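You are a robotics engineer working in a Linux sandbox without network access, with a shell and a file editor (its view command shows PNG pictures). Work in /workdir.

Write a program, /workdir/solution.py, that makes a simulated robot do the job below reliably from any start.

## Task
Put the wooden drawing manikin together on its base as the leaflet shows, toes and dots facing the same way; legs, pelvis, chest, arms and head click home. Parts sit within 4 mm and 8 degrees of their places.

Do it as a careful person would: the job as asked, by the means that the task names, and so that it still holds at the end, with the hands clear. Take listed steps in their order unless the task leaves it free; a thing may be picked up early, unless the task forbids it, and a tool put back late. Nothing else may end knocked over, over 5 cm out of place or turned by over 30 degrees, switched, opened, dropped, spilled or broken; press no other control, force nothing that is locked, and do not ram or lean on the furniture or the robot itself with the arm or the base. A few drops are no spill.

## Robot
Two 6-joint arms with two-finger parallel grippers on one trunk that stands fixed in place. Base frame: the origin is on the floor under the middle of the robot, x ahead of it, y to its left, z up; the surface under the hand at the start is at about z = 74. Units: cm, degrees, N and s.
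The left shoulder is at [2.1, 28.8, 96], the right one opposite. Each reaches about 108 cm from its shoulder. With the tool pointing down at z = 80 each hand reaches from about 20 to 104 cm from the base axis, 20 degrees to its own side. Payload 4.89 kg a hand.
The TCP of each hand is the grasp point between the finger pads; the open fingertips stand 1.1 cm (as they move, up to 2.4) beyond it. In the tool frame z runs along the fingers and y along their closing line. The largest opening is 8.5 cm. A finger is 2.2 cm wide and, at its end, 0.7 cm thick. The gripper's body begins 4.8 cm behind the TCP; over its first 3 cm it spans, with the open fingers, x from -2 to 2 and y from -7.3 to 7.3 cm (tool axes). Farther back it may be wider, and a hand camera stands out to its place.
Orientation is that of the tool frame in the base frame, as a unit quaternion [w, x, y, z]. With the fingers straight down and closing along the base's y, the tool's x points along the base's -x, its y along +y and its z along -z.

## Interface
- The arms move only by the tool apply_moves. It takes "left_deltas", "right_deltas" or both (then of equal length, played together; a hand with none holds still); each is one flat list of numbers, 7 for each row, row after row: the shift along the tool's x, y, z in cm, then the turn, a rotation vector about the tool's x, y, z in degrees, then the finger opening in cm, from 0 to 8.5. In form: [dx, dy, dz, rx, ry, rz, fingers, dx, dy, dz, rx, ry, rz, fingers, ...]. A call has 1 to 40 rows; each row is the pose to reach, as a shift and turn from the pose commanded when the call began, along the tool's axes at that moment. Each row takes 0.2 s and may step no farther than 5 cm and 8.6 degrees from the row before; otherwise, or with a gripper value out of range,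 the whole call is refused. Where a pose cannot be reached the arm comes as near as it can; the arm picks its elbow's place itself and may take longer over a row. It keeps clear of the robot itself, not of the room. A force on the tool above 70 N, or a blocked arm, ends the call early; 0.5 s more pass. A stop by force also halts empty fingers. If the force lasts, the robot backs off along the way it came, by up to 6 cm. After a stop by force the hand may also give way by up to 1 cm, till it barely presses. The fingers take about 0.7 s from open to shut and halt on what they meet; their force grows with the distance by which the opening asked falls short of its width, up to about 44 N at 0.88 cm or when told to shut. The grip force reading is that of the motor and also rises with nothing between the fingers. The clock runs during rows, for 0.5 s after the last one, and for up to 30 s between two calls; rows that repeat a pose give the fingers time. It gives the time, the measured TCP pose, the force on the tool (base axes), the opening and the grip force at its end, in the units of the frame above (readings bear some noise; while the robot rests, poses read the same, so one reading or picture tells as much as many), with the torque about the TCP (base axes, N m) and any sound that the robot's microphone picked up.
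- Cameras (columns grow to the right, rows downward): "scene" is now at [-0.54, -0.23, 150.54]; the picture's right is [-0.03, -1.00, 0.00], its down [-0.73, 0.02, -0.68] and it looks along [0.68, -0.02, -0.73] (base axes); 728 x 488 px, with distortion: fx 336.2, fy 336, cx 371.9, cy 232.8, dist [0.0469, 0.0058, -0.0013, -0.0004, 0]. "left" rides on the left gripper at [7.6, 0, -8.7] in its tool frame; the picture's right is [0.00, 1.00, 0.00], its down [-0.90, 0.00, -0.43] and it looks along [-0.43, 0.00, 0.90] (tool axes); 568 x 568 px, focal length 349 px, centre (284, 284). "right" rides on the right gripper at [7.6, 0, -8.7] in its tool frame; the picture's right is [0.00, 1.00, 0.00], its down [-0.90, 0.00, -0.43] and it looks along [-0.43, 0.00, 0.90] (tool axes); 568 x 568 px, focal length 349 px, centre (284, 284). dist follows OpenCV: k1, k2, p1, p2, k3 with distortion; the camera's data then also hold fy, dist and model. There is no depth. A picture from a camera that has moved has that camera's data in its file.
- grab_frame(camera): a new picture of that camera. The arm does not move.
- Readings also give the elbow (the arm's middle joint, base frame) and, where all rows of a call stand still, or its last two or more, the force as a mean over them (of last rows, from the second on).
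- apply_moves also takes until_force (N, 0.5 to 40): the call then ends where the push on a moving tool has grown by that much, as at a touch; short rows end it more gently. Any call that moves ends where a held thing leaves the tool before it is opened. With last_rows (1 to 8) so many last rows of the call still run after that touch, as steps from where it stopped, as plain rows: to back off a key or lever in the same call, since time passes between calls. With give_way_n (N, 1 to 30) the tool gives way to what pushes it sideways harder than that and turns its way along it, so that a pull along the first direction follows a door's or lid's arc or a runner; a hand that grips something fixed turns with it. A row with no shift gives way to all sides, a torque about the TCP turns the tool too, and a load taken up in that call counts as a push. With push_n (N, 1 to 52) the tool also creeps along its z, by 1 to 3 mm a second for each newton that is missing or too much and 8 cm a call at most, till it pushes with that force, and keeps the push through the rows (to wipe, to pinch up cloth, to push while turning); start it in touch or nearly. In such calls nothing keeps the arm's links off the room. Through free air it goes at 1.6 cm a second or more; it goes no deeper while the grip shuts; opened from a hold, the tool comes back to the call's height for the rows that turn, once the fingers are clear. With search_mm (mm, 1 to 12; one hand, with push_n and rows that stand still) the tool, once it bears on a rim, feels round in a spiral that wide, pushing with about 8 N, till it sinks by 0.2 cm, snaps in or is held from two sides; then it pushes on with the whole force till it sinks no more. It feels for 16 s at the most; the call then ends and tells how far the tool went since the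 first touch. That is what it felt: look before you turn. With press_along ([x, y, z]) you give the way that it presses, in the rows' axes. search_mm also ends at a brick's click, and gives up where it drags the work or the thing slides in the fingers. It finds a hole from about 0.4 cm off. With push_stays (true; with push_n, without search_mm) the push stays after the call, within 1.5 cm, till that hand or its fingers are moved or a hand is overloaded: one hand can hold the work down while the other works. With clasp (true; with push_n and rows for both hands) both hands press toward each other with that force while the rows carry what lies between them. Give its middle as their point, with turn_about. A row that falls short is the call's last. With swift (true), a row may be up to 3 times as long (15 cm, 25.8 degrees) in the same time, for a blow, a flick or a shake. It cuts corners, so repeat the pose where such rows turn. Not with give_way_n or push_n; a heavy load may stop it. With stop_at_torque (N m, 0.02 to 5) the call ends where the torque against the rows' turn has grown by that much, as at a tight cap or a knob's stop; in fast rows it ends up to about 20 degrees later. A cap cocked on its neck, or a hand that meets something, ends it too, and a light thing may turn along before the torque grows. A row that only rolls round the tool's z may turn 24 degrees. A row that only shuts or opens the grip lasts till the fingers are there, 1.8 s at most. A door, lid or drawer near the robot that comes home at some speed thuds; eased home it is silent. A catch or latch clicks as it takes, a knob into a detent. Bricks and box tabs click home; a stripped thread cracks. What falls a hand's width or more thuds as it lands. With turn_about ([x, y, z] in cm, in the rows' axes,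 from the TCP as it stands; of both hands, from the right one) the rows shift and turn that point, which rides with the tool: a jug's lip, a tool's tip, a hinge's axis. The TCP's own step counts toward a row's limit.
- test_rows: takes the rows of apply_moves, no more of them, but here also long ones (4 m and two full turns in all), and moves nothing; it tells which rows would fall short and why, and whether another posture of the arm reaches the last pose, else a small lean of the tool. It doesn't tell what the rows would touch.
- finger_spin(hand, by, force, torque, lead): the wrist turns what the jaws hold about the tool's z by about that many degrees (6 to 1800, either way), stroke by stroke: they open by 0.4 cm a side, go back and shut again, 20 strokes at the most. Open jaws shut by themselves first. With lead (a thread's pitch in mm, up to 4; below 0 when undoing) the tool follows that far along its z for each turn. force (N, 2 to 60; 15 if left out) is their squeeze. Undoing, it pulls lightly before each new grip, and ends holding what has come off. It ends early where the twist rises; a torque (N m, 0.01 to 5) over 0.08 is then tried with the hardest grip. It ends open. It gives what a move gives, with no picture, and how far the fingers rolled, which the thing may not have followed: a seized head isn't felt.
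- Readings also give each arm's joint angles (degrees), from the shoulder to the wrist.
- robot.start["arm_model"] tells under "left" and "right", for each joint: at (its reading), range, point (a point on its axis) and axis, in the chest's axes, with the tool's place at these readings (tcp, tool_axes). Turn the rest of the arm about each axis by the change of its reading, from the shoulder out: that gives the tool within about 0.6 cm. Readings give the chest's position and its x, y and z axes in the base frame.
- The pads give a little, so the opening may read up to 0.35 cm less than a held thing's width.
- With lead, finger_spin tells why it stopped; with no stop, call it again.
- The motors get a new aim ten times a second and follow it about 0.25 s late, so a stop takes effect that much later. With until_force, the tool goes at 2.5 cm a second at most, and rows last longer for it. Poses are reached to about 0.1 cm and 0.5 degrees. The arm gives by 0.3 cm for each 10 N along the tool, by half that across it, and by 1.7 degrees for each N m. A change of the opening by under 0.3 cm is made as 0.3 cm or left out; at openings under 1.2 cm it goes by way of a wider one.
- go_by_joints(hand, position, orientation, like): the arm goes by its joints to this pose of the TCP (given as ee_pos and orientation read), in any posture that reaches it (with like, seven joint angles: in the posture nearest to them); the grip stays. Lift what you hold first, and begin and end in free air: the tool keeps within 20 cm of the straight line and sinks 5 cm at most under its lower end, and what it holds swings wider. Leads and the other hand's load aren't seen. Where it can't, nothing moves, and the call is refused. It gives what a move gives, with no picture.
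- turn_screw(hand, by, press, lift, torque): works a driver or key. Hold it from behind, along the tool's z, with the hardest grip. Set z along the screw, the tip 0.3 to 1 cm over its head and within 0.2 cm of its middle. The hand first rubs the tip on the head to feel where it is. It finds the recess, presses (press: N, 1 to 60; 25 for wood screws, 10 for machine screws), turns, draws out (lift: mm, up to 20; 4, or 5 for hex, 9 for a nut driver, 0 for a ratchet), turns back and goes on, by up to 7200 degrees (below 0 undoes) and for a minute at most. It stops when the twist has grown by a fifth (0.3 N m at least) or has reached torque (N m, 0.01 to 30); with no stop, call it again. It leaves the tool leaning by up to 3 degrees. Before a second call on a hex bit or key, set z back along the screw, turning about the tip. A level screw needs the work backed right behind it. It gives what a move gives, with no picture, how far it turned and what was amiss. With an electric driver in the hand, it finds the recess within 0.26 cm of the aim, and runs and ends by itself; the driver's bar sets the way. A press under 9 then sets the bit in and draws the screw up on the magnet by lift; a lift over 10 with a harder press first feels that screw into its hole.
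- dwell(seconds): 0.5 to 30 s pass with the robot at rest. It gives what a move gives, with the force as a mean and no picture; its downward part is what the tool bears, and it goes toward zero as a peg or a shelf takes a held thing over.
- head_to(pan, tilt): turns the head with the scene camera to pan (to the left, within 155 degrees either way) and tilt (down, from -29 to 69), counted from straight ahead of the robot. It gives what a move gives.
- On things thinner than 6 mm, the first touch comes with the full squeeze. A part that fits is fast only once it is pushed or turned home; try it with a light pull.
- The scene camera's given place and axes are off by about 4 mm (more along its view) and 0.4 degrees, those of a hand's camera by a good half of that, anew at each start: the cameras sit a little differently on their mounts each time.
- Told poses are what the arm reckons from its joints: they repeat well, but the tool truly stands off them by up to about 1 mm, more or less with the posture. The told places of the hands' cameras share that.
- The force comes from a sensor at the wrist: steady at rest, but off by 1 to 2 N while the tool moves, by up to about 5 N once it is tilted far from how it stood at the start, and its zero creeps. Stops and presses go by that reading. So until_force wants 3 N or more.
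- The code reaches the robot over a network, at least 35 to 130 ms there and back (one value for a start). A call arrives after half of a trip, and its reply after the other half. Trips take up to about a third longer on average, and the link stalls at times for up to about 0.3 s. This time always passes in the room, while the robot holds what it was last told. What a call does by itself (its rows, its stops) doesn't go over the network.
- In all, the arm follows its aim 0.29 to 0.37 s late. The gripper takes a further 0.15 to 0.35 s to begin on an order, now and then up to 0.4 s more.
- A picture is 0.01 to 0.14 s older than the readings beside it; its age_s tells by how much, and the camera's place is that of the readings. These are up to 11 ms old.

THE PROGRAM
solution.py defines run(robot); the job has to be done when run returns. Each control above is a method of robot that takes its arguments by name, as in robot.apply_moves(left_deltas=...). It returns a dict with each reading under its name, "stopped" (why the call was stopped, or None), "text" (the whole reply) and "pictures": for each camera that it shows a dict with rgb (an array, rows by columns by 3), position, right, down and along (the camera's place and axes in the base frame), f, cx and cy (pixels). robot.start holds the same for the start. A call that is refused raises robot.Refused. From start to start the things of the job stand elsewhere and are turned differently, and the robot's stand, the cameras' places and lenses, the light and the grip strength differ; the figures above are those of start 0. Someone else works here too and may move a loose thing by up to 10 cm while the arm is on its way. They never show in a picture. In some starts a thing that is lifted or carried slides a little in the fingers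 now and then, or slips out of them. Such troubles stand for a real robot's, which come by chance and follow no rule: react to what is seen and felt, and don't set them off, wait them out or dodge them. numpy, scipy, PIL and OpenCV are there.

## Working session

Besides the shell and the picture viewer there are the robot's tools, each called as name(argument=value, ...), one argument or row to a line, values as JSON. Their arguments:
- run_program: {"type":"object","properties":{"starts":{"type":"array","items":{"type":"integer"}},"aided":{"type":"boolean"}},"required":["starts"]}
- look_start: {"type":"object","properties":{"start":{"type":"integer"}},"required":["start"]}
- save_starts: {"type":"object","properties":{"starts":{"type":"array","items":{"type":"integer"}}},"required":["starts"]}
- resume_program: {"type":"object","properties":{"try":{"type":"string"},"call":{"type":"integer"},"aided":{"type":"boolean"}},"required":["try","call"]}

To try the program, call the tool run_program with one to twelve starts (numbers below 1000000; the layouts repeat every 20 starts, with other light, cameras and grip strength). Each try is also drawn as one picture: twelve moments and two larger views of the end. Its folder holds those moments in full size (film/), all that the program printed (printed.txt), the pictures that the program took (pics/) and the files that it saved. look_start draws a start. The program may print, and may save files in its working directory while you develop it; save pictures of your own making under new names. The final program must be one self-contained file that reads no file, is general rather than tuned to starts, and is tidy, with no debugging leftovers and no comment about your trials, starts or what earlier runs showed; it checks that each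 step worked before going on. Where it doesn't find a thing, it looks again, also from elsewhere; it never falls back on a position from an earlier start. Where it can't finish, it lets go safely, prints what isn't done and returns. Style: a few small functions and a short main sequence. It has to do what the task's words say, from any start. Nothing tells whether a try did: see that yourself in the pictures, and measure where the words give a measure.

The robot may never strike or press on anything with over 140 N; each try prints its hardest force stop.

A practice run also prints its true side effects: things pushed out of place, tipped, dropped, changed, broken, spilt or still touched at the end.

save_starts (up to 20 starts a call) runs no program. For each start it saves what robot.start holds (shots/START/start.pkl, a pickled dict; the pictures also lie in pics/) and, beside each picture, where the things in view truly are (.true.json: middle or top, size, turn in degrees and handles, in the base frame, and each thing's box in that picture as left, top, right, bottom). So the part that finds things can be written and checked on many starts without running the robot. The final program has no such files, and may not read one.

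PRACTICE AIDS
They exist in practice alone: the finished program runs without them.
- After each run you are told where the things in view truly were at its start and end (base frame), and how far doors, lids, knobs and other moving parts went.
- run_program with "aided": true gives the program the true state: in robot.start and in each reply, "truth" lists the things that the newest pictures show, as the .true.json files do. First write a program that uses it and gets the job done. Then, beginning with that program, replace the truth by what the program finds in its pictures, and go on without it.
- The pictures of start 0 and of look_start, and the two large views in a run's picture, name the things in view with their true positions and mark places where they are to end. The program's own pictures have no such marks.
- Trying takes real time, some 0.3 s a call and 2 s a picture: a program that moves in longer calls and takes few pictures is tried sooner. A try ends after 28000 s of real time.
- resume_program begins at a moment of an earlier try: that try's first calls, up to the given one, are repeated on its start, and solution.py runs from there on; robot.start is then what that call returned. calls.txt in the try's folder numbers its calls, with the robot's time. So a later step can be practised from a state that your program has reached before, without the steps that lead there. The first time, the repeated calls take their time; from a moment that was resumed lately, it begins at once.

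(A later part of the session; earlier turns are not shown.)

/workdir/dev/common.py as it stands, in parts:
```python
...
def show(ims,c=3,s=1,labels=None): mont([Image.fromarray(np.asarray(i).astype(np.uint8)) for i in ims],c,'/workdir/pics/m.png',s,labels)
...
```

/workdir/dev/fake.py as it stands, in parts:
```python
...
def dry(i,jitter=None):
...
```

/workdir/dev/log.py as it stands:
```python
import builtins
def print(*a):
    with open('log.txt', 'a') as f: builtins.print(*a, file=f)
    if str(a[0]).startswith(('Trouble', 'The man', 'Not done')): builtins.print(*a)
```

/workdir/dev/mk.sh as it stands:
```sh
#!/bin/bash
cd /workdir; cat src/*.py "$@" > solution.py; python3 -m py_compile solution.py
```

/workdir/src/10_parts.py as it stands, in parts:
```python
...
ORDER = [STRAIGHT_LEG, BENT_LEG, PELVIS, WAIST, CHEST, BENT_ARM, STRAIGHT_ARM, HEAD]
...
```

```bash
cd /workdir/dev && (timeout 550 python3 fake.py 0 2 4 6 8 2:1 4:1 6:1 8:1 > /tmp/a.txt 2>&1 & timeout 550 python3 fake.py 1 3 5 7 9 3:1 7:1 9:1 > /tmp/b.txt 2>&1; wait); cat /tmp/a.txt /tmp/b.txt | sed -E 's/\([0-9]+\/-?[0-9]+\/[0-9]+\)//g' | cut -c1-220
```

```text
0 None [73.  3.] cpu 14 t 671 n 238 minx 60 (edge 57) maxz 111 slide SL:r46 BL:r42 mvP mvC mvSA P:l34 WB:l50 C:l45 BA:r-4 SA:r-8 H:r44
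2 None [76.  4.] cpu 9 t 704 n 251 minx 67 (edge 63) maxz 111 slide SL:r46 BL:r42 mvP mvC mvSA mvH P:l24 WB:l50 C:l45 BA:r-4 SA:r-8 H:r44
4 None [77.  3.] cpu 9 t 615 n 219 minx 64 (edge 62) maxz 111 slide SL:r46 BL:r42 mvP mvSA P:l24 WB:l50 C:l45 BA:r-4 SA:r-8 H:r44
6 None [78.  5.] cpu 10 t 628 n 222 minx 62 (edge 60) maxz 113 slide SL:r46 BL:r42 mvP mvSA P:l24 WB:r50 C:l45 BA:r-4 SA:r7 H:l44
8 None [77. -2.] cpu 10 t 669 n 234 minx 62 (edge 61) maxz 111 slide SL:r46 BL:r42 mvP mvC mvSA P:l24 WB:l50 C:l45 BA:r-4 SA:r7 H:r44
2 1 [76.  4.] cpu 8 t 720 n 252 minx 67 (edge 65) maxz 111 slide SL:r46 BL:r42 mvP mvC mvSA mvH P:l24 WB:l50 C:l45 BA:r-4 SA:r-8 H:r44
4 1 [77.  3.] cpu 9 t 624 n 222 minx 64 (edge 62) maxz 111 slide SL:r46 BL:r42 mvP mvSA P:l39 WB:r50 C:l45 BA:r-4 SA:r-8 H:r44
6 1 [77.  6.] cpu 9 t 626 n 221 minx 62 (edge 60) maxz 113 slide SL:r46 BL:r42 mvP mvSA P:l24 WB:l50 C:l45 BA:r-4 SA:r-8 H:l44
8 1 [76. -2.] cpu 10 t 682 n 240 minx 62 (edge 61) maxz 110 slide SL:r46 BL:r42 mvP mvC mvSA P:l39 WB:r50 C:l45 BA:r-4 SA:r-8 H:r34
1 None [78.  3.] cpu 8 t 684 n 246 minx 64 (edge 68) maxz 113 mvP slide SL:r46 BL:r42 mvC mvSA mvP P:l24 WB:l50 C:l45 BA:r-4 SA:r7 H:l44
3 None [77.  3.] cpu 10 t 678 n 240 minx 56 (edge 60) maxz 111 slide SL:r46 BL:r42 mvP mvSA mvH P:l34 WB:l50 C:l45 BA:r-4 SA:r-8 H:l44
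5 None [74.  3.] cpu 12 t 719 n 254 minx 59 (edge 57) maxz 111 slide SL:r46 BL:r42 mvP mvC mvSA mvH P:l24 WB:r50 C:l45 BA:r-4 SA:r-8 H:l44
7 None [75.  3.] cpu 8 t 658 n 234 minx 59 (edge 58) maxz 111 slide SL:r46 BL:r42 mvC mvSA mvH P:l24 WB:r50 C:l45 BA:r-4 SA:r-8 H:r44
9 None [75.  3.] cpu 10 t 658 n 235 minx 62 (edge 58) maxz 111 slide SL:r46 BL:r42 mvP mvSA mvH P:l29 WB:r50 C:l45 BA:r-4 SA:r-8 H:l44
3 1 [77.  3.] cpu 10 t 682 n 247 minx 64 (edge 61) maxz 111 slide SL:r46 BL:r42 mvP mvC mvSA mvH P:l34 WB:l50 C:l45 BA:r-4 SA:r7 H:l44
7 1 [75.  3.] cpu 9 t 671 n 243 minx 59 (edge 58) maxz 111 slide SL:r46 BL:r42 mvP mvC mvSA mvH P:l34 WB:r50 C:l45 BA:r-4 SA:r-3 H:r44
9 1 [77.  3.] cpu 10 t 663 n 236 minx 62 (edge 60) maxz 109 slide SL:r46 BL:r42 mvP mvC mvSA P:l24 WB:l50 C:l45 BA:r-4 SA:r-8 H:l24
```

```bash
cd /workdir/dev && cat > t24.py <<'EOF'
import sys; A=sys.argv[1:]; sys.argv=sys.argv[:1]
exec(open('fake.py').read())
import matplotlib; matplotlib.use('Agg')
EOF
python3 -c "import matplotlib" 2>&1; cat > t24.py <<'EOF'
import sys; A=sys.argv[1:]; sys.argv=sys.argv[:1]
exec(open('fake.py').read())
EDGE={0:55,1:62,2:60,3:55,4:60,5:55,6:55,7:55,8:60,9:55}
COL=dict(zip([p.name for p in ORDER],[(255,0,0),(255,140,0),(0,160,0),(0,0,255),(160,0,160),(0,170,170),(120,70,0),(0,0,0)]))
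ims=[]
for i in map(int,A):
    R=dry(i); im=np.full((300,560,3),255,np.uint8); px=lambda x,y:(int(280-y*5.5),int(300-(x-50)*5.5))
    cv2.line(im,px(EDGE[i],60),px(EDGE[i],-60),(150,150,150),2); cv2.circle(im,px(*R.rig.base[:2,3]),35,(200,160,120),2)
    for n,x,y,z in R.carry: cv2.circle(im,px(x,y),int((z-74)/5)+1,COL[n],1)
    ims.append(im)
show(ims,3,1,A)
EOF
python3 t24.py 0 1 2 3 4 5 6 7 8 > /dev/null
```

```text
Traceback (most recent call last):
  File "<string>", line 1, in <module>
    import matplotlib
ModuleNotFoundError: No module named 'matplotlib'
```

View /workdir/pics/m.png

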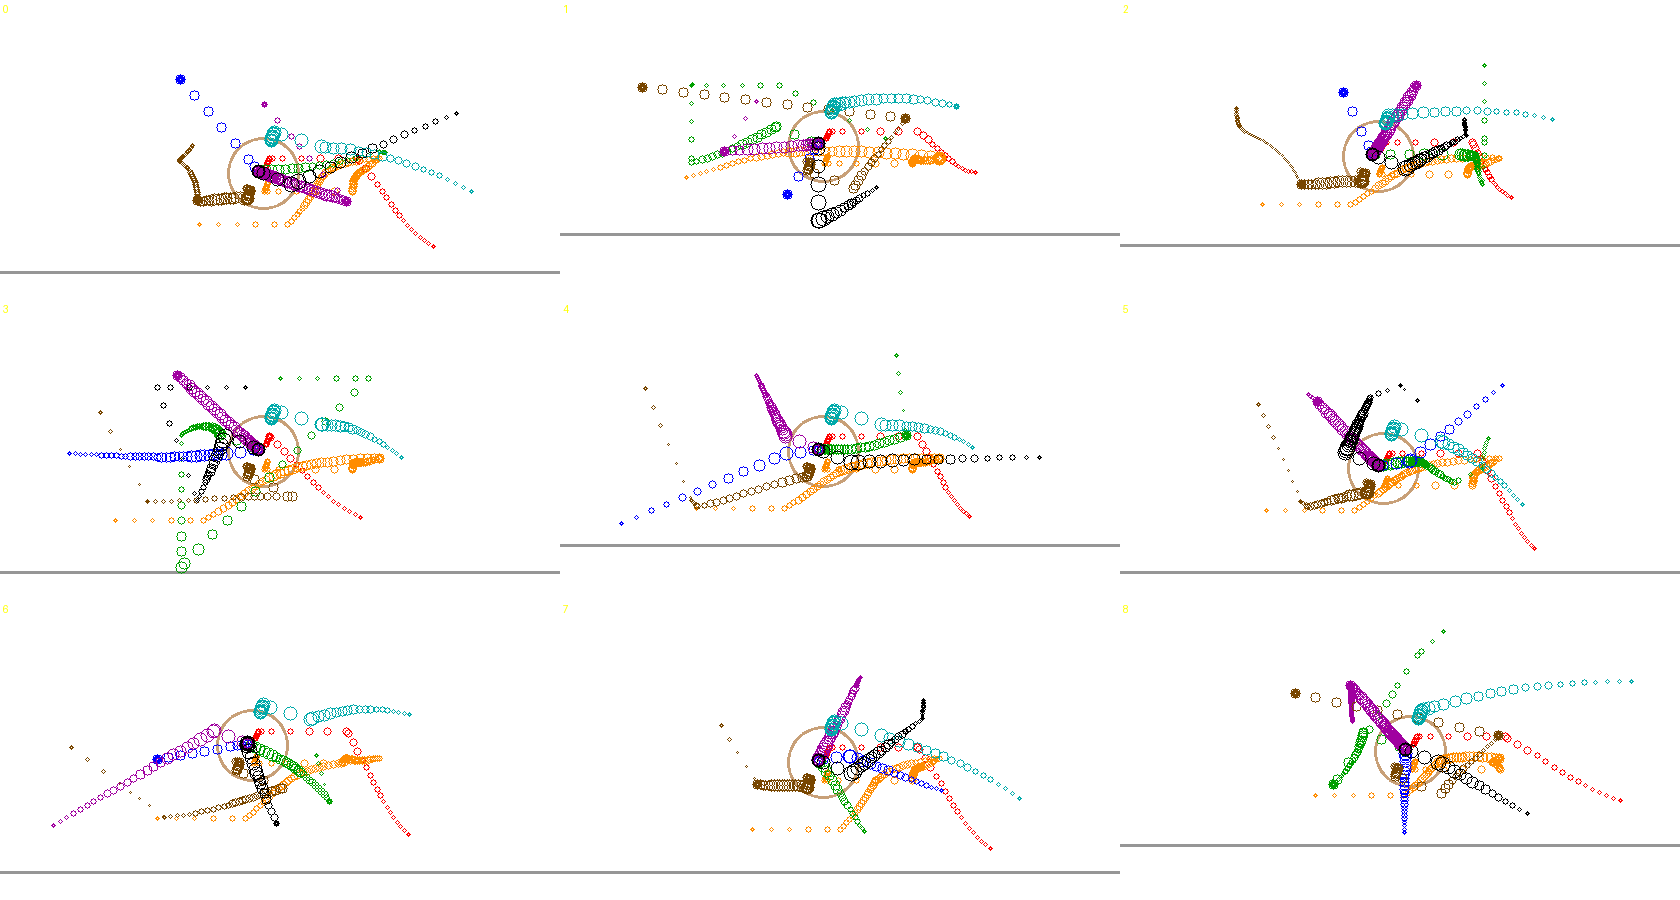

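```bash
cd /workdir && dev/mk.sh dev/dbg.py dev/log.py && cp -r src dev/src_049
```

```text
(no output)
```

run_program(
  starts=[140,141,142,143,144,145,146,147,148,149],
)

```text
start 140: the program ran to its end; ended at 860 s after 411 calls; force stops 0; side effects: none; picture: runs/049_start140/film.png
truly, at the start (base frame, cm): manikin base middle [63.1, -8.2, 74.9], turned -161.0 degrees; waist ball middle [90.1, 18.0, 74.9], turned -12.0 degrees; straight leg middle [59.8, -27.9, 75.1], turned -92.0 degrees; bent leg middle [63.8, 14.6, 75.1], turned -106.0 degrees; pelvis block middle [76.9, -19.1, 75.1], turned -11.0 degrees; chest block middle [85.5, 3.0, 75.7], turned -131.0 degrees; straight arm middle [78.1, 15.9, 74.7], turned -107.0 degrees; bent arm middle [69.8, -34.8, 74.6], turned -110.0 degrees; manikin head middle [84.0, -32.1, 75.4], turned -139.0 degrees
truly, at the end (base frame, cm): manikin base middle [73.1, 3.1, 74.9], turned -23.0 degrees; waist ball middle [73.5, 4.0, 93.7], turned -11.0 degrees; straight leg middle [74.4, 2.5, 83.0], turned -22.0 degrees; bent leg middle [71.2, 2.3, 83.0], turned -22.0 degrees; pelvis block middle [73.5, 4.0, 92.9], turned -22.0 degrees; chest block middle [73.5, 4.0, 98.4], turned -23.0 degrees; straight arm middle [70.2, 5.5, 93.9], turned -25.0 degrees; bent arm middle [79.1, 1.6, 102.4], turned -23.0 degrees; manikin head middle [73.5, 4.1, 103.1], turned -128.0 degrees; crayon box middle [68.0, 58.5, 74.8], turned 7.0 degrees; red mailer right inner wall middle [68.7, 67.6, 74.1], turned to 0.0 degrees (shut 90.0, open 0.0); red mailer right front ear middle [61.0, 74.3, 74.1], turned to -0.0 degrees (shut 90.0, open 0.0); red mailer right wall top middle [68.7, 70.5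, 74.1], turned to -0.0 degrees (shut 90.0, open 0.0); nib box middle [79.0, 58.0, 74.8], turned -100.0 degrees; red mailer right outer wall middle [68.7, 73.5, 74.1], turned to -0.0 degrees (shut 90.0, open 0.0)
truly, parts that move: red mailer right inner wall turns from 90 (shut) to 0 (open) degrees: 0 at the start, 0 to 0 on the way, 0 at the end; red mailer right front ear turns from 90 (shut) to 0 (open) degrees: -0 at the start, -0 to -0 on the way, -0 at the end; red mailer right wall top turns from 90 (shut) to 0 (open) degrees: -0 at the start, -0 to -0 on the way, -0 at the end; red mailer right outer wall turns from 90 (shut) to 0 (open) degrees: -0 at the start, -0 to -0 on the way, -0 at the end
The manikin is together.

start 141: the program ran to its end; ended at 1119 s after 510 calls; force stops 0; side effects: none; picture: runs/049_start141/film.png
truly, at the start (base frame, cm): manikin base middle [97.2, -5.0, 74.9], turned 74.0 degrees; waist ball middle [69.2, 9.6, 74.9], turned -158.0 degrees; straight leg middle [73.2, -24.6, 75.1], turned -72.0 degrees; bent leg middle [72.2, 28.0, 75.1], turned -99.0 degrees; pelvis block middle [79.3, -8.2, 75.1], turned 60.0 degrees; chest block middle [86.1, 15.2, 75.7], turned -37.0 degrees; straight arm middle [88.7, 36.0, 74.7], turned -83.0 degrees; bent arm middle [85.2, -21.2, 74.6], turned -81.0 degrees; manikin head middle [70.5, -6.7, 75.4], turned -15.0 degrees
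truly, at the end (base frame, cm): manikin base middle [77.9, 3.0, 74.9], turned -24.0 degrees; waist ball middle [78.4, 3.9, 93.7], turned 140.0 degrees; straight leg middle [79.2, 2.4, 83.0], turned -24.0 degrees; bent leg middle [76.0, 2.3, 83.0], turned -23.0 degrees; pelvis block middle [78.3, 3.9, 92.9], turned -25.0 degrees; chest block middle [78.3, 3.9, 98.4], turned -24.0 degrees; straight arm middle [75.0, 5.4, 93.9], turned -24.0 degrees; bent arm middle [83.9, 1.3, 102.4], turned -25.0 degrees; manikin head middle [78.3, 3.9, 103.2], turned -130.0 degrees
truly, parts that move: red mailer right inner wall turns from 90 (shut) to 0 (open) degrees: 0 at the start, 0 to 0 on the way, 0 at the end; red mailer right wall top turns from 90 (shut) to 0 (open) degrees: -0 at the start, -0 to -0 on the way, -0 at the end
Trouble: the bent leg is not where it was
Trouble: the bent leg is no longer in the fingers
The manikin is together.

start 142: the program ran to its end; ended at 1045 s after 478 calls; force stops 0; side effects: none; picture: runs/049_start142/film.png
truly, at the start (base frame, cm): manikin base middle [71.7, 4.3, 74.9], turned -72.0 degrees; waist ball middle [87.7, 10.3, 74.9], turned 54.0 degrees; straight leg middle [68.7, -20.2, 75.1], turned -110.0 degrees; bent leg middle [67.3, 25.0, 75.1], turned -99.0 degrees; pelvis block middle [92.6, -15.4, 75.1], turned -180.0 degrees; chest block middle [86.6, -1.9, 75.7], turned 178.0 degrees; straight arm middle [84.8, 29.8, 74.7], turned -105.0 degrees; bent arm middle [82.9, -27.7, 74.6], turned -51.0 degrees; manikin head middle [82.8, -11.7, 75.4], turned 113.0 degrees
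truly, at the end (base frame, cm): manikin base middle [74.9, 2.6, 74.9], turned -23.0 degrees; waist ball middle [75.3, 3.4, 93.7], turned -3.0 degrees; straight leg middle [76.2, 2.0, 83.0], turned -23.0 degrees; bent leg middle [73.0, 1.8, 83.0], turned -22.0 degrees; pelvis block middle [75.3, 3.5, 92.9], turned -21.0 degrees; chest block middle [75.3, 3.5, 98.4], turned -23.0 degrees; straight arm middle [72.0, 4.9, 93.9], turned -25.0 degrees; bent arm middle [81.0, 1.1, 102.4], turned -22.0 degrees; manikin head middle [75.3, 3.5, 103.1], turned -128.0 degrees; crayon box middle [73.0, 68.5, 74.8], turned 7.0 degrees
Trouble: the base is not where it was
The manikin is together.

start 143: the program ran to its end; ended at 1166 s after 584 calls; force stops 0; side effects: none; picture: runs/049_start143/film.png
truly, at the start (base frame, cm): manikin base middle [67.6, 7.5, 74.9], turned -77.0 degrees; waist ball middle [76.6, 38.2, 74.9], turned 11.0 degrees; straight leg middle [65.0, -14.7, 75.1], turned -92.0 degrees; bent leg middle [64.4, 29.9, 75.1], turned -101.0 degrees; pelvis block middle [90.3, -0.1, 75.1], turned 153.0 degrees; chest block middle [90.9, 18.6, 75.7], turned 177.0 degrees; straight arm middle [84.0, 32.6, 74.7], turned -92.0 degrees; bent arm middle [76.0, -22.0, 74.6], turned -105.0 degrees; manikin head middle [88.7, 6.3, 75.4], turned -84.0 degrees
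truly, at the end (base frame, cm): manikin base middle [77.0, 3.1, 74.9], turned -24.0 degrees; waist ball middle [77.4, 4.1, 93.7], turned -70.0 degrees; straight leg middle [78.3, 2.6, 83.0], turned -24.0 degrees; bent leg middle [75.2, 2.4, 83.0], turned -23.0 degrees; pelvis block middle [77.4, 4.1, 92.9], turned -24.0 degrees; chest block middle [77.4, 4.1, 98.4], turned -23.0 degrees; straight arm middle [74.2, 5.6, 93.9], turned -27.0 degrees; bent arm middle [83.1, 1.6, 102.4], turned -24.0 degrees; manikin head middle [77.5, 4.1, 103.1], turned -129.0 degrees; crayon box middle [68.0, 73.5, 74.8], turned 7.0 degrees
Trouble: the straight leg is no longer in the fingers
Trouble: the bent leg is no longer in the fingers
The manikin is together.

start 144: the program ran to its end; ended at 930 s after 429 calls; force stops 0; side effects: none; picture: runs/049_start144/film.png
truly, at the start (base frame, cm): manikin base middle [76.8, 5.1, 74.9], turned -163.0 degrees; waist ball middle [63.9, 39.8, 74.9], turned -110.0 degrees; straight leg middle [65.2, -23.6, 75.1], turned -90.0 degrees; bent leg middle [66.6, 26.1, 75.1], turned -97.0 degrees; pelvis block middle [94.5, -10.4, 75.1], turned -101.0 degrees; chest block middle [90.8, 15.2, 75.7], turned -148.0 degrees; straight arm middle [88.5, 35.4, 74.7], turned -59.0 degrees; bent arm middle [77.8, -24.1, 74.6], turned -48.0 degrees; manikin head middle [76.0, -36.3, 75.4], turned 87.0 degrees
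truly, at the end (base frame, cm): manikin base middle [77.0, 3.1, 74.9], turned -23.0 degrees; waist ball middle [77.3, 4.1, 93.7], turned 132.0 degrees; straight leg middle [78.2, 2.5, 83.0], turned -23.0 degrees; bent leg middle [75.1, 2.4, 83.0], turned -22.0 degrees; pelvis block middle [77.3, 4.0, 92.9], turned -22.0 degrees; chest block middle [77.3, 4.0, 98.4], turned -21.0 degrees; straight arm middle [74.0, 5.4, 93.9], turned -25.0 degrees; bent arm middle [83.1, 1.7, 102.4], turned -22.0 degrees; manikin head middle [77.4, 4.1, 103.1], turned -127.0 degrees; crayon box middle [73.0, 68.5, 74.8], turned 7.0 degrees
truly, parts that move: red mailer right inner wall turns from 90 (shut) to 0 (open) degrees: 0 at the start, 0 to 0 on the way, 0 at the end
The manikin is together.

start 145: the program ran to its end; ended at 1007 s after 470 calls; force stops 0; side effects: none; picture: runs/049_start145/film.png
truly, at the start (base frame, cm): manikin base middle [70.4, -1.5, 74.9], turned 162.0 degrees; waist ball middle [89.0, -18.6, 74.9], turned -89.0 degrees; straight leg middle [59.4, -24.5, 75.1], turned -89.0 degrees; bent leg middle [66.2, 24.2, 75.1], turned -88.0 degrees; pelvis block middle [79.3, -16.0, 75.1], turned 147.0 degrees; chest block middle [87.4, 16.6, 75.7], turned 127.0 degrees; straight arm middle [85.6, 25.8, 74.7], turned -88.0 degrees; bent arm middle [67.3, -22.2, 74.6], turned -88.0 degrees; manikin head middle [86.3, -3.2, 75.4], turned -158.0 degrees
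truly, at the end (base frame, cm): manikin base middle [75.1, 3.3, 74.9], turned -22.0 degrees; waist ball middle [75.5, 4.2, 93.7], turned -34.0 degrees; straight leg middle [76.4, 2.7, 83.0], turned -22.0 degrees; bent leg middle [73.2, 2.5, 83.0], turned -21.0 degrees; pelvis block middle [75.5, 4.2, 92.9], turned -23.0 degrees; chest block middle [75.5, 4.2, 98.4], turned -23.0 degrees; straight arm middle [72.2, 5.7, 93.9], turned -26.0 degrees; bent arm middle [81.2, 1.8, 102.4], turned -23.0 degrees; manikin head middle [75.5, 4.3, 103.1], turned 52.0 degrees; crayon box middle [68.0, 63.5, 74.8], turned 7.0 degrees; red mailer right inner wall middle [68.7, 72.6, 74.1], turned to 0.0 degrees (shut 90.0, open 0.0); nib box middle [79.0, 63.0, 74.8], turned -100.0 degrees; red mailer right front ear middle [61.1, 79.3, 74.1], turned to -0.0 degrees (shut 90.0, open 0.0); red mailer right wall top middle [68.7, 75.5, 74.1], turned to -0.0 degrees (shut 90.0, open 0.0)
truly, parts that move: red mailer right inner wall turns from 90 (shut) to 0 (open) degrees: 0 at the start, 0 to 0 on the way, 0 at the end; red mailer right front ear turns from 90 (shut) to 0 (open) degrees: -0 at the start, -0 to -0 on the way, -0 at the end; red mailer right wall top turns from 90 (shut) to 0 (open) degrees: -0 at the start, -0 to -0 on the way, -0 at the end
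Trouble: the chest has shifted in the fingers
The manikin is together.

start 146: the program ran to its end; ended at 855 s after 411 calls; force stops 0; side effects: none; picture: runs/049_start146/film.png
truly, at the start (base frame, cm): manikin base middle [77.1, 9.3, 74.9], turned 178.0 degrees; waist ball middle [75.6, 22.3, 74.9], turned -8.0 degrees; straight leg middle [61.9, -23.4, 75.1], turned -94.0 degrees; bent leg middle [64.8, 22.3, 75.1], turned -84.0 degrees; pelvis block middle [76.3, -6.6, 75.1], turned 82.0 degrees; chest block middle [63.6, 41.2, 75.7], turned 138.0 degrees; straight arm middle [77.8, 37.9, 74.7], turned -114.0 degrees; bent arm middle [83.7, -23.6, 74.6], turned -91.0 degrees; manikin head middle [64.0, 0.6, 75.4], turned -50.0 degrees
truly, at the end (base frame, cm): manikin base middle [77.0, 5.2, 74.9], turned -23.0 degrees; waist ball middle [77.4, 6.0, 93.7], turned -66.0 degrees; straight leg middle [78.3, 4.6, 83.0], turned -22.0 degrees; bent leg middle [75.1, 4.4, 83.0], turned -22.0 degrees; pelvis block middle [77.4, 6.1, 92.9], turned -24.0 degrees; chest block middle [77.4, 6.1, 98.4], turned -23.0 degrees; straight arm middle [74.1, 7.5, 93.9], turned -24.0 degrees; bent arm middle [83.0, 3.7, 102.4], turned -23.0 degrees; manikin head middle [77.4, 6.1, 103.1], turned 52.0 degrees; crayon box middle [68.0, 68.5, 74.8], turned 7.0 degrees
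truly, parts that move: red mailer right inner wall turns from 90 (shut) to 0 (open) degrees: 0 at the start, 0 to 0 on the way, 0 at the end; red mailer right wall top turns from 90 (shut) to 0 (open) degrees: -0 at the start, -0 to -0 on the way, -0 at the end; red mailer right outer wall turns from 90 (shut) to 0 (open) degrees: -0 at the start, -0 to -0 on the way, -0 at the end; red mailer right front ear turns from 90 (shut) to 0 (open) degrees: -0 at the start, -0 to -0 on the way, -0 at the end; red mailer right back ear turns from 90 (shut) to 0 (open) degrees: 0 at the start, 0 to 0 on the way, 0 at the end
The manikin is together.

start 147: the program ran to its end; ended at 970 s after 456 calls; force stops 0; side effects: none; picture: runs/049_start147/film.png
truly, at the start (base frame, cm): manikin base middle [76.3, -3.6, 74.9], turned 13.0 degrees; waist ball middle [69.9, -18.5, 74.9], turned -5.0 degrees; straight leg middle [59.4, -27.3, 75.1], turned -92.0 degrees; bent leg middle [62.8, 15.9, 75.1], turned -95.0 degrees; pelvis block middle [62.4, -4.5, 75.1], turned -47.0 degrees; chest block middle [90.5, -3.8, 75.7], turned 54.0 degrees; straight arm middle [81.7, 21.6, 74.7], turned -93.0 degrees; bent arm middle [68.5, -32.6, 74.6], turned -70.0 degrees; manikin head middle [86.2, -15.2, 75.4], turned 121.0 degrees; leaflet middle [107.7, 23.7, 87.3], turned -89.0 degrees
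truly, at the end (base frame, cm): manikin base middle [74.8, 3.1, 74.9], turned -23.0 degrees; waist ball middle [75.2, 4.1, 93.7], turned -8.0 degrees; straight leg middle [76.1, 2.6, 83.0], turned -23.0 degrees; bent leg middle [72.9, 2.4, 83.0], turned -22.0 degrees; pelvis block middle [75.2, 4.1, 92.9], turned -23.0 degrees; chest block middle [75.2, 4.1, 98.4], turned -23.0 degrees; straight arm middle [71.9, 5.5, 93.9], turned -26.0 degrees; bent arm middle [80.9, 1.6, 102.4], turned -23.0 degrees; manikin head middle [75.3, 4.1, 103.2], turned -128.0 degrees; crayon box middle [68.0, 63.5, 74.8], turned 7.0 degrees; red mailer right inner wall middle [68.7, 72.6, 74.1], turned to 0.0 degrees (shut 90.0, open 0.0); nib box middle [79.0, 63.0, 74.8], turned -100.0 degrees; red mailer right front ear middle [61.1, 79.3, 74.1], turned to -0.0 degrees (shut 90.0, open 0.0); red mailer right wall top middle [68.7, 75.5, 74.1], turned to -0.0 degrees (shut 90.0, open 0.0)
truly, parts that move: red mailer right inner wall turns from 90 (shut) to 0 (open) degrees: 0 at the start, 0 to 0 on the way, 0 at the end; red mailer right front ear turns from 90 (shut) to 0 (open) degrees: -0 at the start, -0 to -0 on the way, -0 at the end; red mailer right wall top turns from 90 (shut) to 0 (open) degrees: -0 at the start, -0 to -0 on the way, -0 at the end
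Trouble: the straight leg is not where it was
The manikin is together.

start 148: the program ran to its end; ended at 1047 s after 500 calls; force stops 0; side effects: none; picture: runs/049_start148/film.png
truly, at the start (base frame, cm): manikin base middle [81.2, -16.7, 74.9], turned -134.0 degrees; waist ball middle [62.3, -0.9, 74.9], turned 112.0 degrees; straight leg middle [68.1, -40.1, 75.1], turned -53.0 degrees; bent leg middle [69.0, 15.3, 75.1], turned -97.0 degrees; pelvis block middle [98.8, -7.9, 75.1], turned 42.0 degrees; chest block middle [82.5, 8.6, 75.7], turned -63.0 degrees; straight arm middle [87.5, 19.0, 74.7], turned -73.0 degrees; bent arm middle [89.7, -42.0, 74.6], turned -104.0 degrees; manikin head middle [65.8, -23.1, 75.4], turned 127.0 degrees
truly, at the end (base frame, cm): manikin base middle [77.0, -1.9, 74.9], turned -22.0 degrees; waist ball middle [77.4, -0.9, 93.7], turned 150.0 degrees; straight leg middle [78.3, -2.4, 83.0], turned -22.0 degrees; bent leg middle [75.2, -2.6, 83.0], turned -21.0 degrees; pelvis block middle [77.4, -0.9, 92.9], turned -23.0 degrees; chest block middle [77.4, -0.9, 98.4], turned -22.0 degrees; straight arm middle [74.1, 0.4, 93.9], turned -23.0 degrees; bent arm middle [83.1, -3.3, 102.4], turned -22.0 degrees; manikin head middle [77.4, -0.9, 103.2], turned -129.0 degrees; crayon box middle [73.0, 53.5, 74.8], turned 7.0 degrees; red mailer right front ear middle [66.1, 69.3, 74.1], turned to -0.0 degrees (shut 90.0, open 0.0); red mailer right inner wall middle [73.7, 62.6, 74.1], turned to 0.0 degrees (shut 90.0, open 0.0); red mailer right wall top middle [73.7, 65.5, 74.1], turned to -0.0 degrees (shut 90.0, open 0.0); red mailer right outer wall middle [73.7, 68.5, 74.1], turned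 to -0.0 degrees (shut 90.0, open 0.0)
truly, parts that move: red mailer right inner wall turns from 90 (shut) to 0 (open) degrees: 0 at the start, 0 to 0 on the way, 0 at the end; red mailer right wall top turns from 90 (shut) to 0 (open) degrees: -0 at the start, -0 to -0 on the way, -0 at the end; red mailer right front ear turns from 90 (shut) to 0 (open) degrees: -0 at the start, -0 to -0 on the way, -0 at the end; red mailer right outer wall turns from 90 (shut) to 0 (open) degrees: -0 at the start, -0 to -0 on the way, -0 at the end
Trouble: the bent leg is no longer in the fingers
Trouble: the bent leg is no longer in the fingers
The manikin is together.

start 149: the program ran to its end; ended at 874 s after 426 calls; force stops 0; side effects: none; picture: runs/049_start149/film.png
truly, at the start (base frame, cm): manikin base middle [69.3, 8.7, 74.9], turned 79.0 degrees; waist ball middle [62.9, -4.4, 74.9], turned 153.0 degrees; straight leg middle [64.9, -18.7, 75.1], turned -101.0 degrees; bent leg middle [62.0, 27.4, 75.1], turned -99.0 degrees; pelvis block middle [89.5, -19.0, 75.1], turned 52.0 degrees; chest block middle [74.0, 50.1, 75.7], turned -50.0 degrees; straight arm middle [75.7, 27.8, 74.7], turned -91.0 degrees; bent arm middle [78.2, -22.1, 74.6], turned -94.0 degrees; manikin head middle [82.3, 14.7, 75.4], turned 81.0 degrees
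truly, at the end (base frame, cm): manikin base middle [74.8, 2.9, 74.9], turned -22.0 degrees; waist ball middle [75.1, 3.8, 93.7], turned 127.0 degrees; straight leg middle [76.1, 2.3, 83.0], turned -22.0 degrees; bent leg middle [73.0, 2.1, 83.0], turned -22.0 degrees; pelvis block middle [75.2, 3.8, 92.9], turned -20.0 degrees; chest block middle [75.2, 3.8, 98.4], turned -21.0 degrees; straight arm middle [71.8, 5.1, 93.9], turned -23.0 degrees; bent arm middle [80.9, 1.6, 102.4], turned -21.0 degrees; manikin head middle [75.2, 3.8, 103.1], turned 175.0 degrees; crayon box middle [68.0, 73.5, 74.8], turned 7.0 degrees
truly, parts that move: red mailer right inner wall turns from 90 (shut) to 0 (open) degrees: 0 at the start, 0 to 0 on the way, 0 at the end; red mailer right wall top turns from 90 (shut) to 0 (open) degrees: -0 at the start, -0 to -0 on the way, -0 at the end; red mailer right back ear turns from 90 (shut) to 0 (open) degrees: 0 at the start, 0 to 0 on the way, 0 at the end; red mailer right outer wall turns from 90 (shut) to 0 (open) degrees: -0 at the start, -0 to -0 on the way, -0 at the end
The manikin is together.
```

```bash
cd /workdir && ls && ls dev src && wc -l src/* && cat dev/final.py
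```

```text
__pycache__
dev
pics
runs
shots
solution.py
src
start0
dev:
common.py
dbg.py
drop.py
e1.py
e2.py
e3.py
e4.py
e5.py
fake.py
final.py
kin.py
layouts.py
lib0.py
lib1.py
log.py
mk.sh
mont.py
ms.py
offs.py
p1.py
resume.py
shape.pkl
shapefit.py
shapefit2.py
skip.py
skip2.py
src_034
src_049
sub.py
sum.py
t1.py
t10.py
t11.py
t12.py
t13.py
t14.py
t15.py
t16.py
t17.py
t18.py
t19.py
t2.py
t20.py
t21.py
t22.py
t23.py
t24.py
t3.py
t4.py
t5.py
t6.py
t7.py
t8.py
t9.py
x1.py
zoom.py

src:
00_head.py
10_parts.py
20_arms.py
30_vision.py
40_rig.py
50_find.py
60_plan.py
70_steps.py
   82 src/00_head.py
  126 src/10_parts.py
   71 src/20_arms.py
  187 src/30_vision.py
  185 src/40_rig.py
  118 src/50_find.py
  173 src/60_plan.py
  492 src/70_steps.py
 1434 total
# builds the final solution.py from src, without the dev calls
import glob,re
s=''.join(open(f).read() for f in sorted(glob.glob('/workdir/src/*.py')))
s=re.sub(r'(?m)^ *(debug\(|say\(|checkpoint\(|print\("   ).*\n','',s)
for a,b in [(' and part.name not in SKIP_PRESS',''),('            if setbacks or not restore(rig):\n                survey(rig)\n','            survey(rig)\n')]:
    assert s.count(a)==1,a; s=s.replace(a,b)
open('/workdir/solution.py','w').write(s); compile(s,'solution.py','exec'); print(len(s.split('\n')),'lines')
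```

```bash
cd /workdir && ls runs | tail -12 && grep -n "shifted" -B25 -A12 runs/049_start145/log.txt | cut -c1-220
```

```text
048_start128
048_start129
049_start140
049_start141
049_start142
049_start143
049_start144
049_start145
049_start146
049_start147
049_start148
049_start149
58-35 held pelvis m=0.81 d=[-0.01 0.01 -0.00 | -0.2 0.5 0.8] 0.81 [0.00 -0.04 0.02 | -0.6 -0.4 -0.6]
59-   off [0.04 -0.03 0.95 | -0.2 0.5 1.5]
60-36 held pelvis m=0.83 d=[0.03 0.01 -0.00 | -0.1 -0.1 -0.1] 0.80 [0.01 0.02 -0.02 | -0.0 -0.0 0.2]
61-   off [0.05 -0.02 0.01 | -0.0 -0.1 0.0]
62-touch h=0.15 t 545.6 [75.89  4.94 91.31] F [-1.7, 1.1, 1.7] T [-0.03, -0.13, 0.34] w 5.34 g 32.4 stop stopped in row 15  {}
63-press 12 dz=-0.14 t 551.0 [75.91  5.   91.17] F [-3.2, 1.4, 13.7] T [-0.11, -0.08, 0.39] w 5.34 g 32.1 stop  {'heard': 'snap'}
64-37 left pelvis m=0.82 d=[-0.10 0.04 0.03 | -0.4 -0.1 0.5] 0.85 
65-   sits [-0.09 -0.00 0.02 | -0.3 -0.2 0.3] [75.08 3.23 74.03 | 0.0 0.1 -22.5]
66-===== waist ball robot time 561.7 cpu 78
67-38 examine waist ball m=0.99 d=[-0.03 -0.01 0.06 | -0.9 -0.2 -5.0] 0.99 1.00 1.00 0.99 0.99 0.99 0.99 0.99 0.99 0.99 0.99 1.00 0.99 0.99 0.99 0.99 0.99 
68-39 before grip waist ball m=1.00 d=[0.03 -0.07 -0.01 | 0.5 -0.7 -2.0] 
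69-gripped t 587.1 [ 88.56 -19.31  76.78] F [0.5, 1.1, 1.6] T [-0.26, 0.15, 0.02] w 2.96 g 31.3 stop  {}
70-40 held waist ball m=0.99 d=[-0.08 -0.01 -0.07 | 0.0 -0.2 -0.0] 0.83 [0.08 0.07 0.03 | 0.2 -0.1 -0.1]
71-41 held waist ball m=0.89 d=[0.02 -0.03 0.03 | 1.3 0.4 -0.1] 0.94 [0.06 0.01 -0.06 | 0.5 -1.3 -0.2]
72-   off [0.08 0.06 0.96 | 0.3 -1.5 -0.2]
73-42 held waist ball m=0.92 d=[0.01 0.00 0.01 | 0.1 0.1 -0.0] 0.92 [0.00 -0.01 -0.01 | 0.0 -0.1 0.0]
74-   off [0.05 0.04 0.03 | 0.3 -0.2 -0.2]
75-touch h=-0.01 t 614.9 [75.9   3.7  95.55] F [0.3, 1.1, 0.8] T [-0.11, 0.06, 0.1] w 2.92 g 30.6 stop stopped in row 15  {}
76-43 left waist ball m=0.99 d=[-0.01 0.02 0.01 | 0.0 0.3 0.1] 0.93 
77-   sits [-0.04 0.03 -0.02 | -0.1 0.3 0.2] [75.15 3.21 74.05 | 0.0 0.0 -22.6]
78-===== chest robot time 623.5 cpu 81
79-44 examine chest m=0.97 d=[-0.01 0.03 -0.05 | 0.6 -0.6 -0.0] 0.97 0.97 0.73 0.97 0.73 0.97 0.97 0.97 0.73 0.97 0.73 0.97 0.97 0.97 0.73 0.97 0.73 
80-45 before grip chest m=0.97 d=[0.05 0.01 -0.01 | 0.1 0.4 0.1] 
81-gripped t 654.8 [85.98 15.59 76.4 ] F [-1.0, 0.8, 0.9] T [-0.04, -0.13, 0.14] w 5.58 g 31.3 stop  {}
82-46 held chest m=0.09 d=[-0.03 -0.07 -0.88 | -2.9 -0.9 -0.3] 0.82 [-0.55 0.03 0.72 | 0.2 3.0 0.6]
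83:Trouble: the chest has shifted in the fingers
84-47 survey straight arm m=0.00 d=[-0.00 0.00 0.00 | 0.0 0.0 -0.0] 0.00 0.00 0.00 0.00 
85-===== chest robot time 696.4 cpu 92
86-48 examine chest m=0.98 d=[-0.03 0.01 0.00 | 1.4 -1.0 -0.0] 0.98 0.98 0.76 0.98 0.76 0.98 0.98 0.98 0.76 0.98 0.76 0.98 0.98 0.98 0.74 0.98 0.74 
87-49 before grip chest m=0.97 d=[-0.00 0.02 -0.01 | 0.2 0.5 -0.0] 
88-gripped t 732.2 [84.79 19.65 76.44] F [-1.3, 0.9, 0.8] T [-0.06, -0.15, 0.18] w 5.58 g 31.3 stop  {}
89-50 held chest m=0.89 d=[-0.06 -0.11 -0.03 | -0.8 1.1 0.2] 0.79 [0.05 0.06 0.09 | -0.8 0.7 -0.9]
90-51 held chest m=0.87 d=[-0.10 -0.06 0.03 | 0.3 0.1 -0.4] 0.94 [-0.08 -0.06 0.04 | 0.5 0.2 0.1]
91-   off [-0.12 -0.07 1.04 | 0.2 0.0 0.4]
92-52 held chest m=0.83 d=[-0.02 -0.01 0.03 | 0.0 -0.1 0.3] 0.92 [-0.03 -0.02 -0.01 | -0.3 0.0 -0.2]
93-   off [-0.01 -0.06 -0.01 | -0.2 -0.1 0.3]
94-touch h=0.20 t 761.8 [75.8   4.84 99.24] F [-1.6, 0.1, 1.5] T [0.02, -0.16, 0.25] w 5.58 g 31.3 stop stopped in row 16  {}
95-press 15 dz=-0.20 t 768.4 [75.78  4.84 99.04] F [-2.0, -0.2, 16.3] T [-0.04, 0.06, 0.31] w 5.58 g 32.1 stop  {'heard': 'snap'}
```

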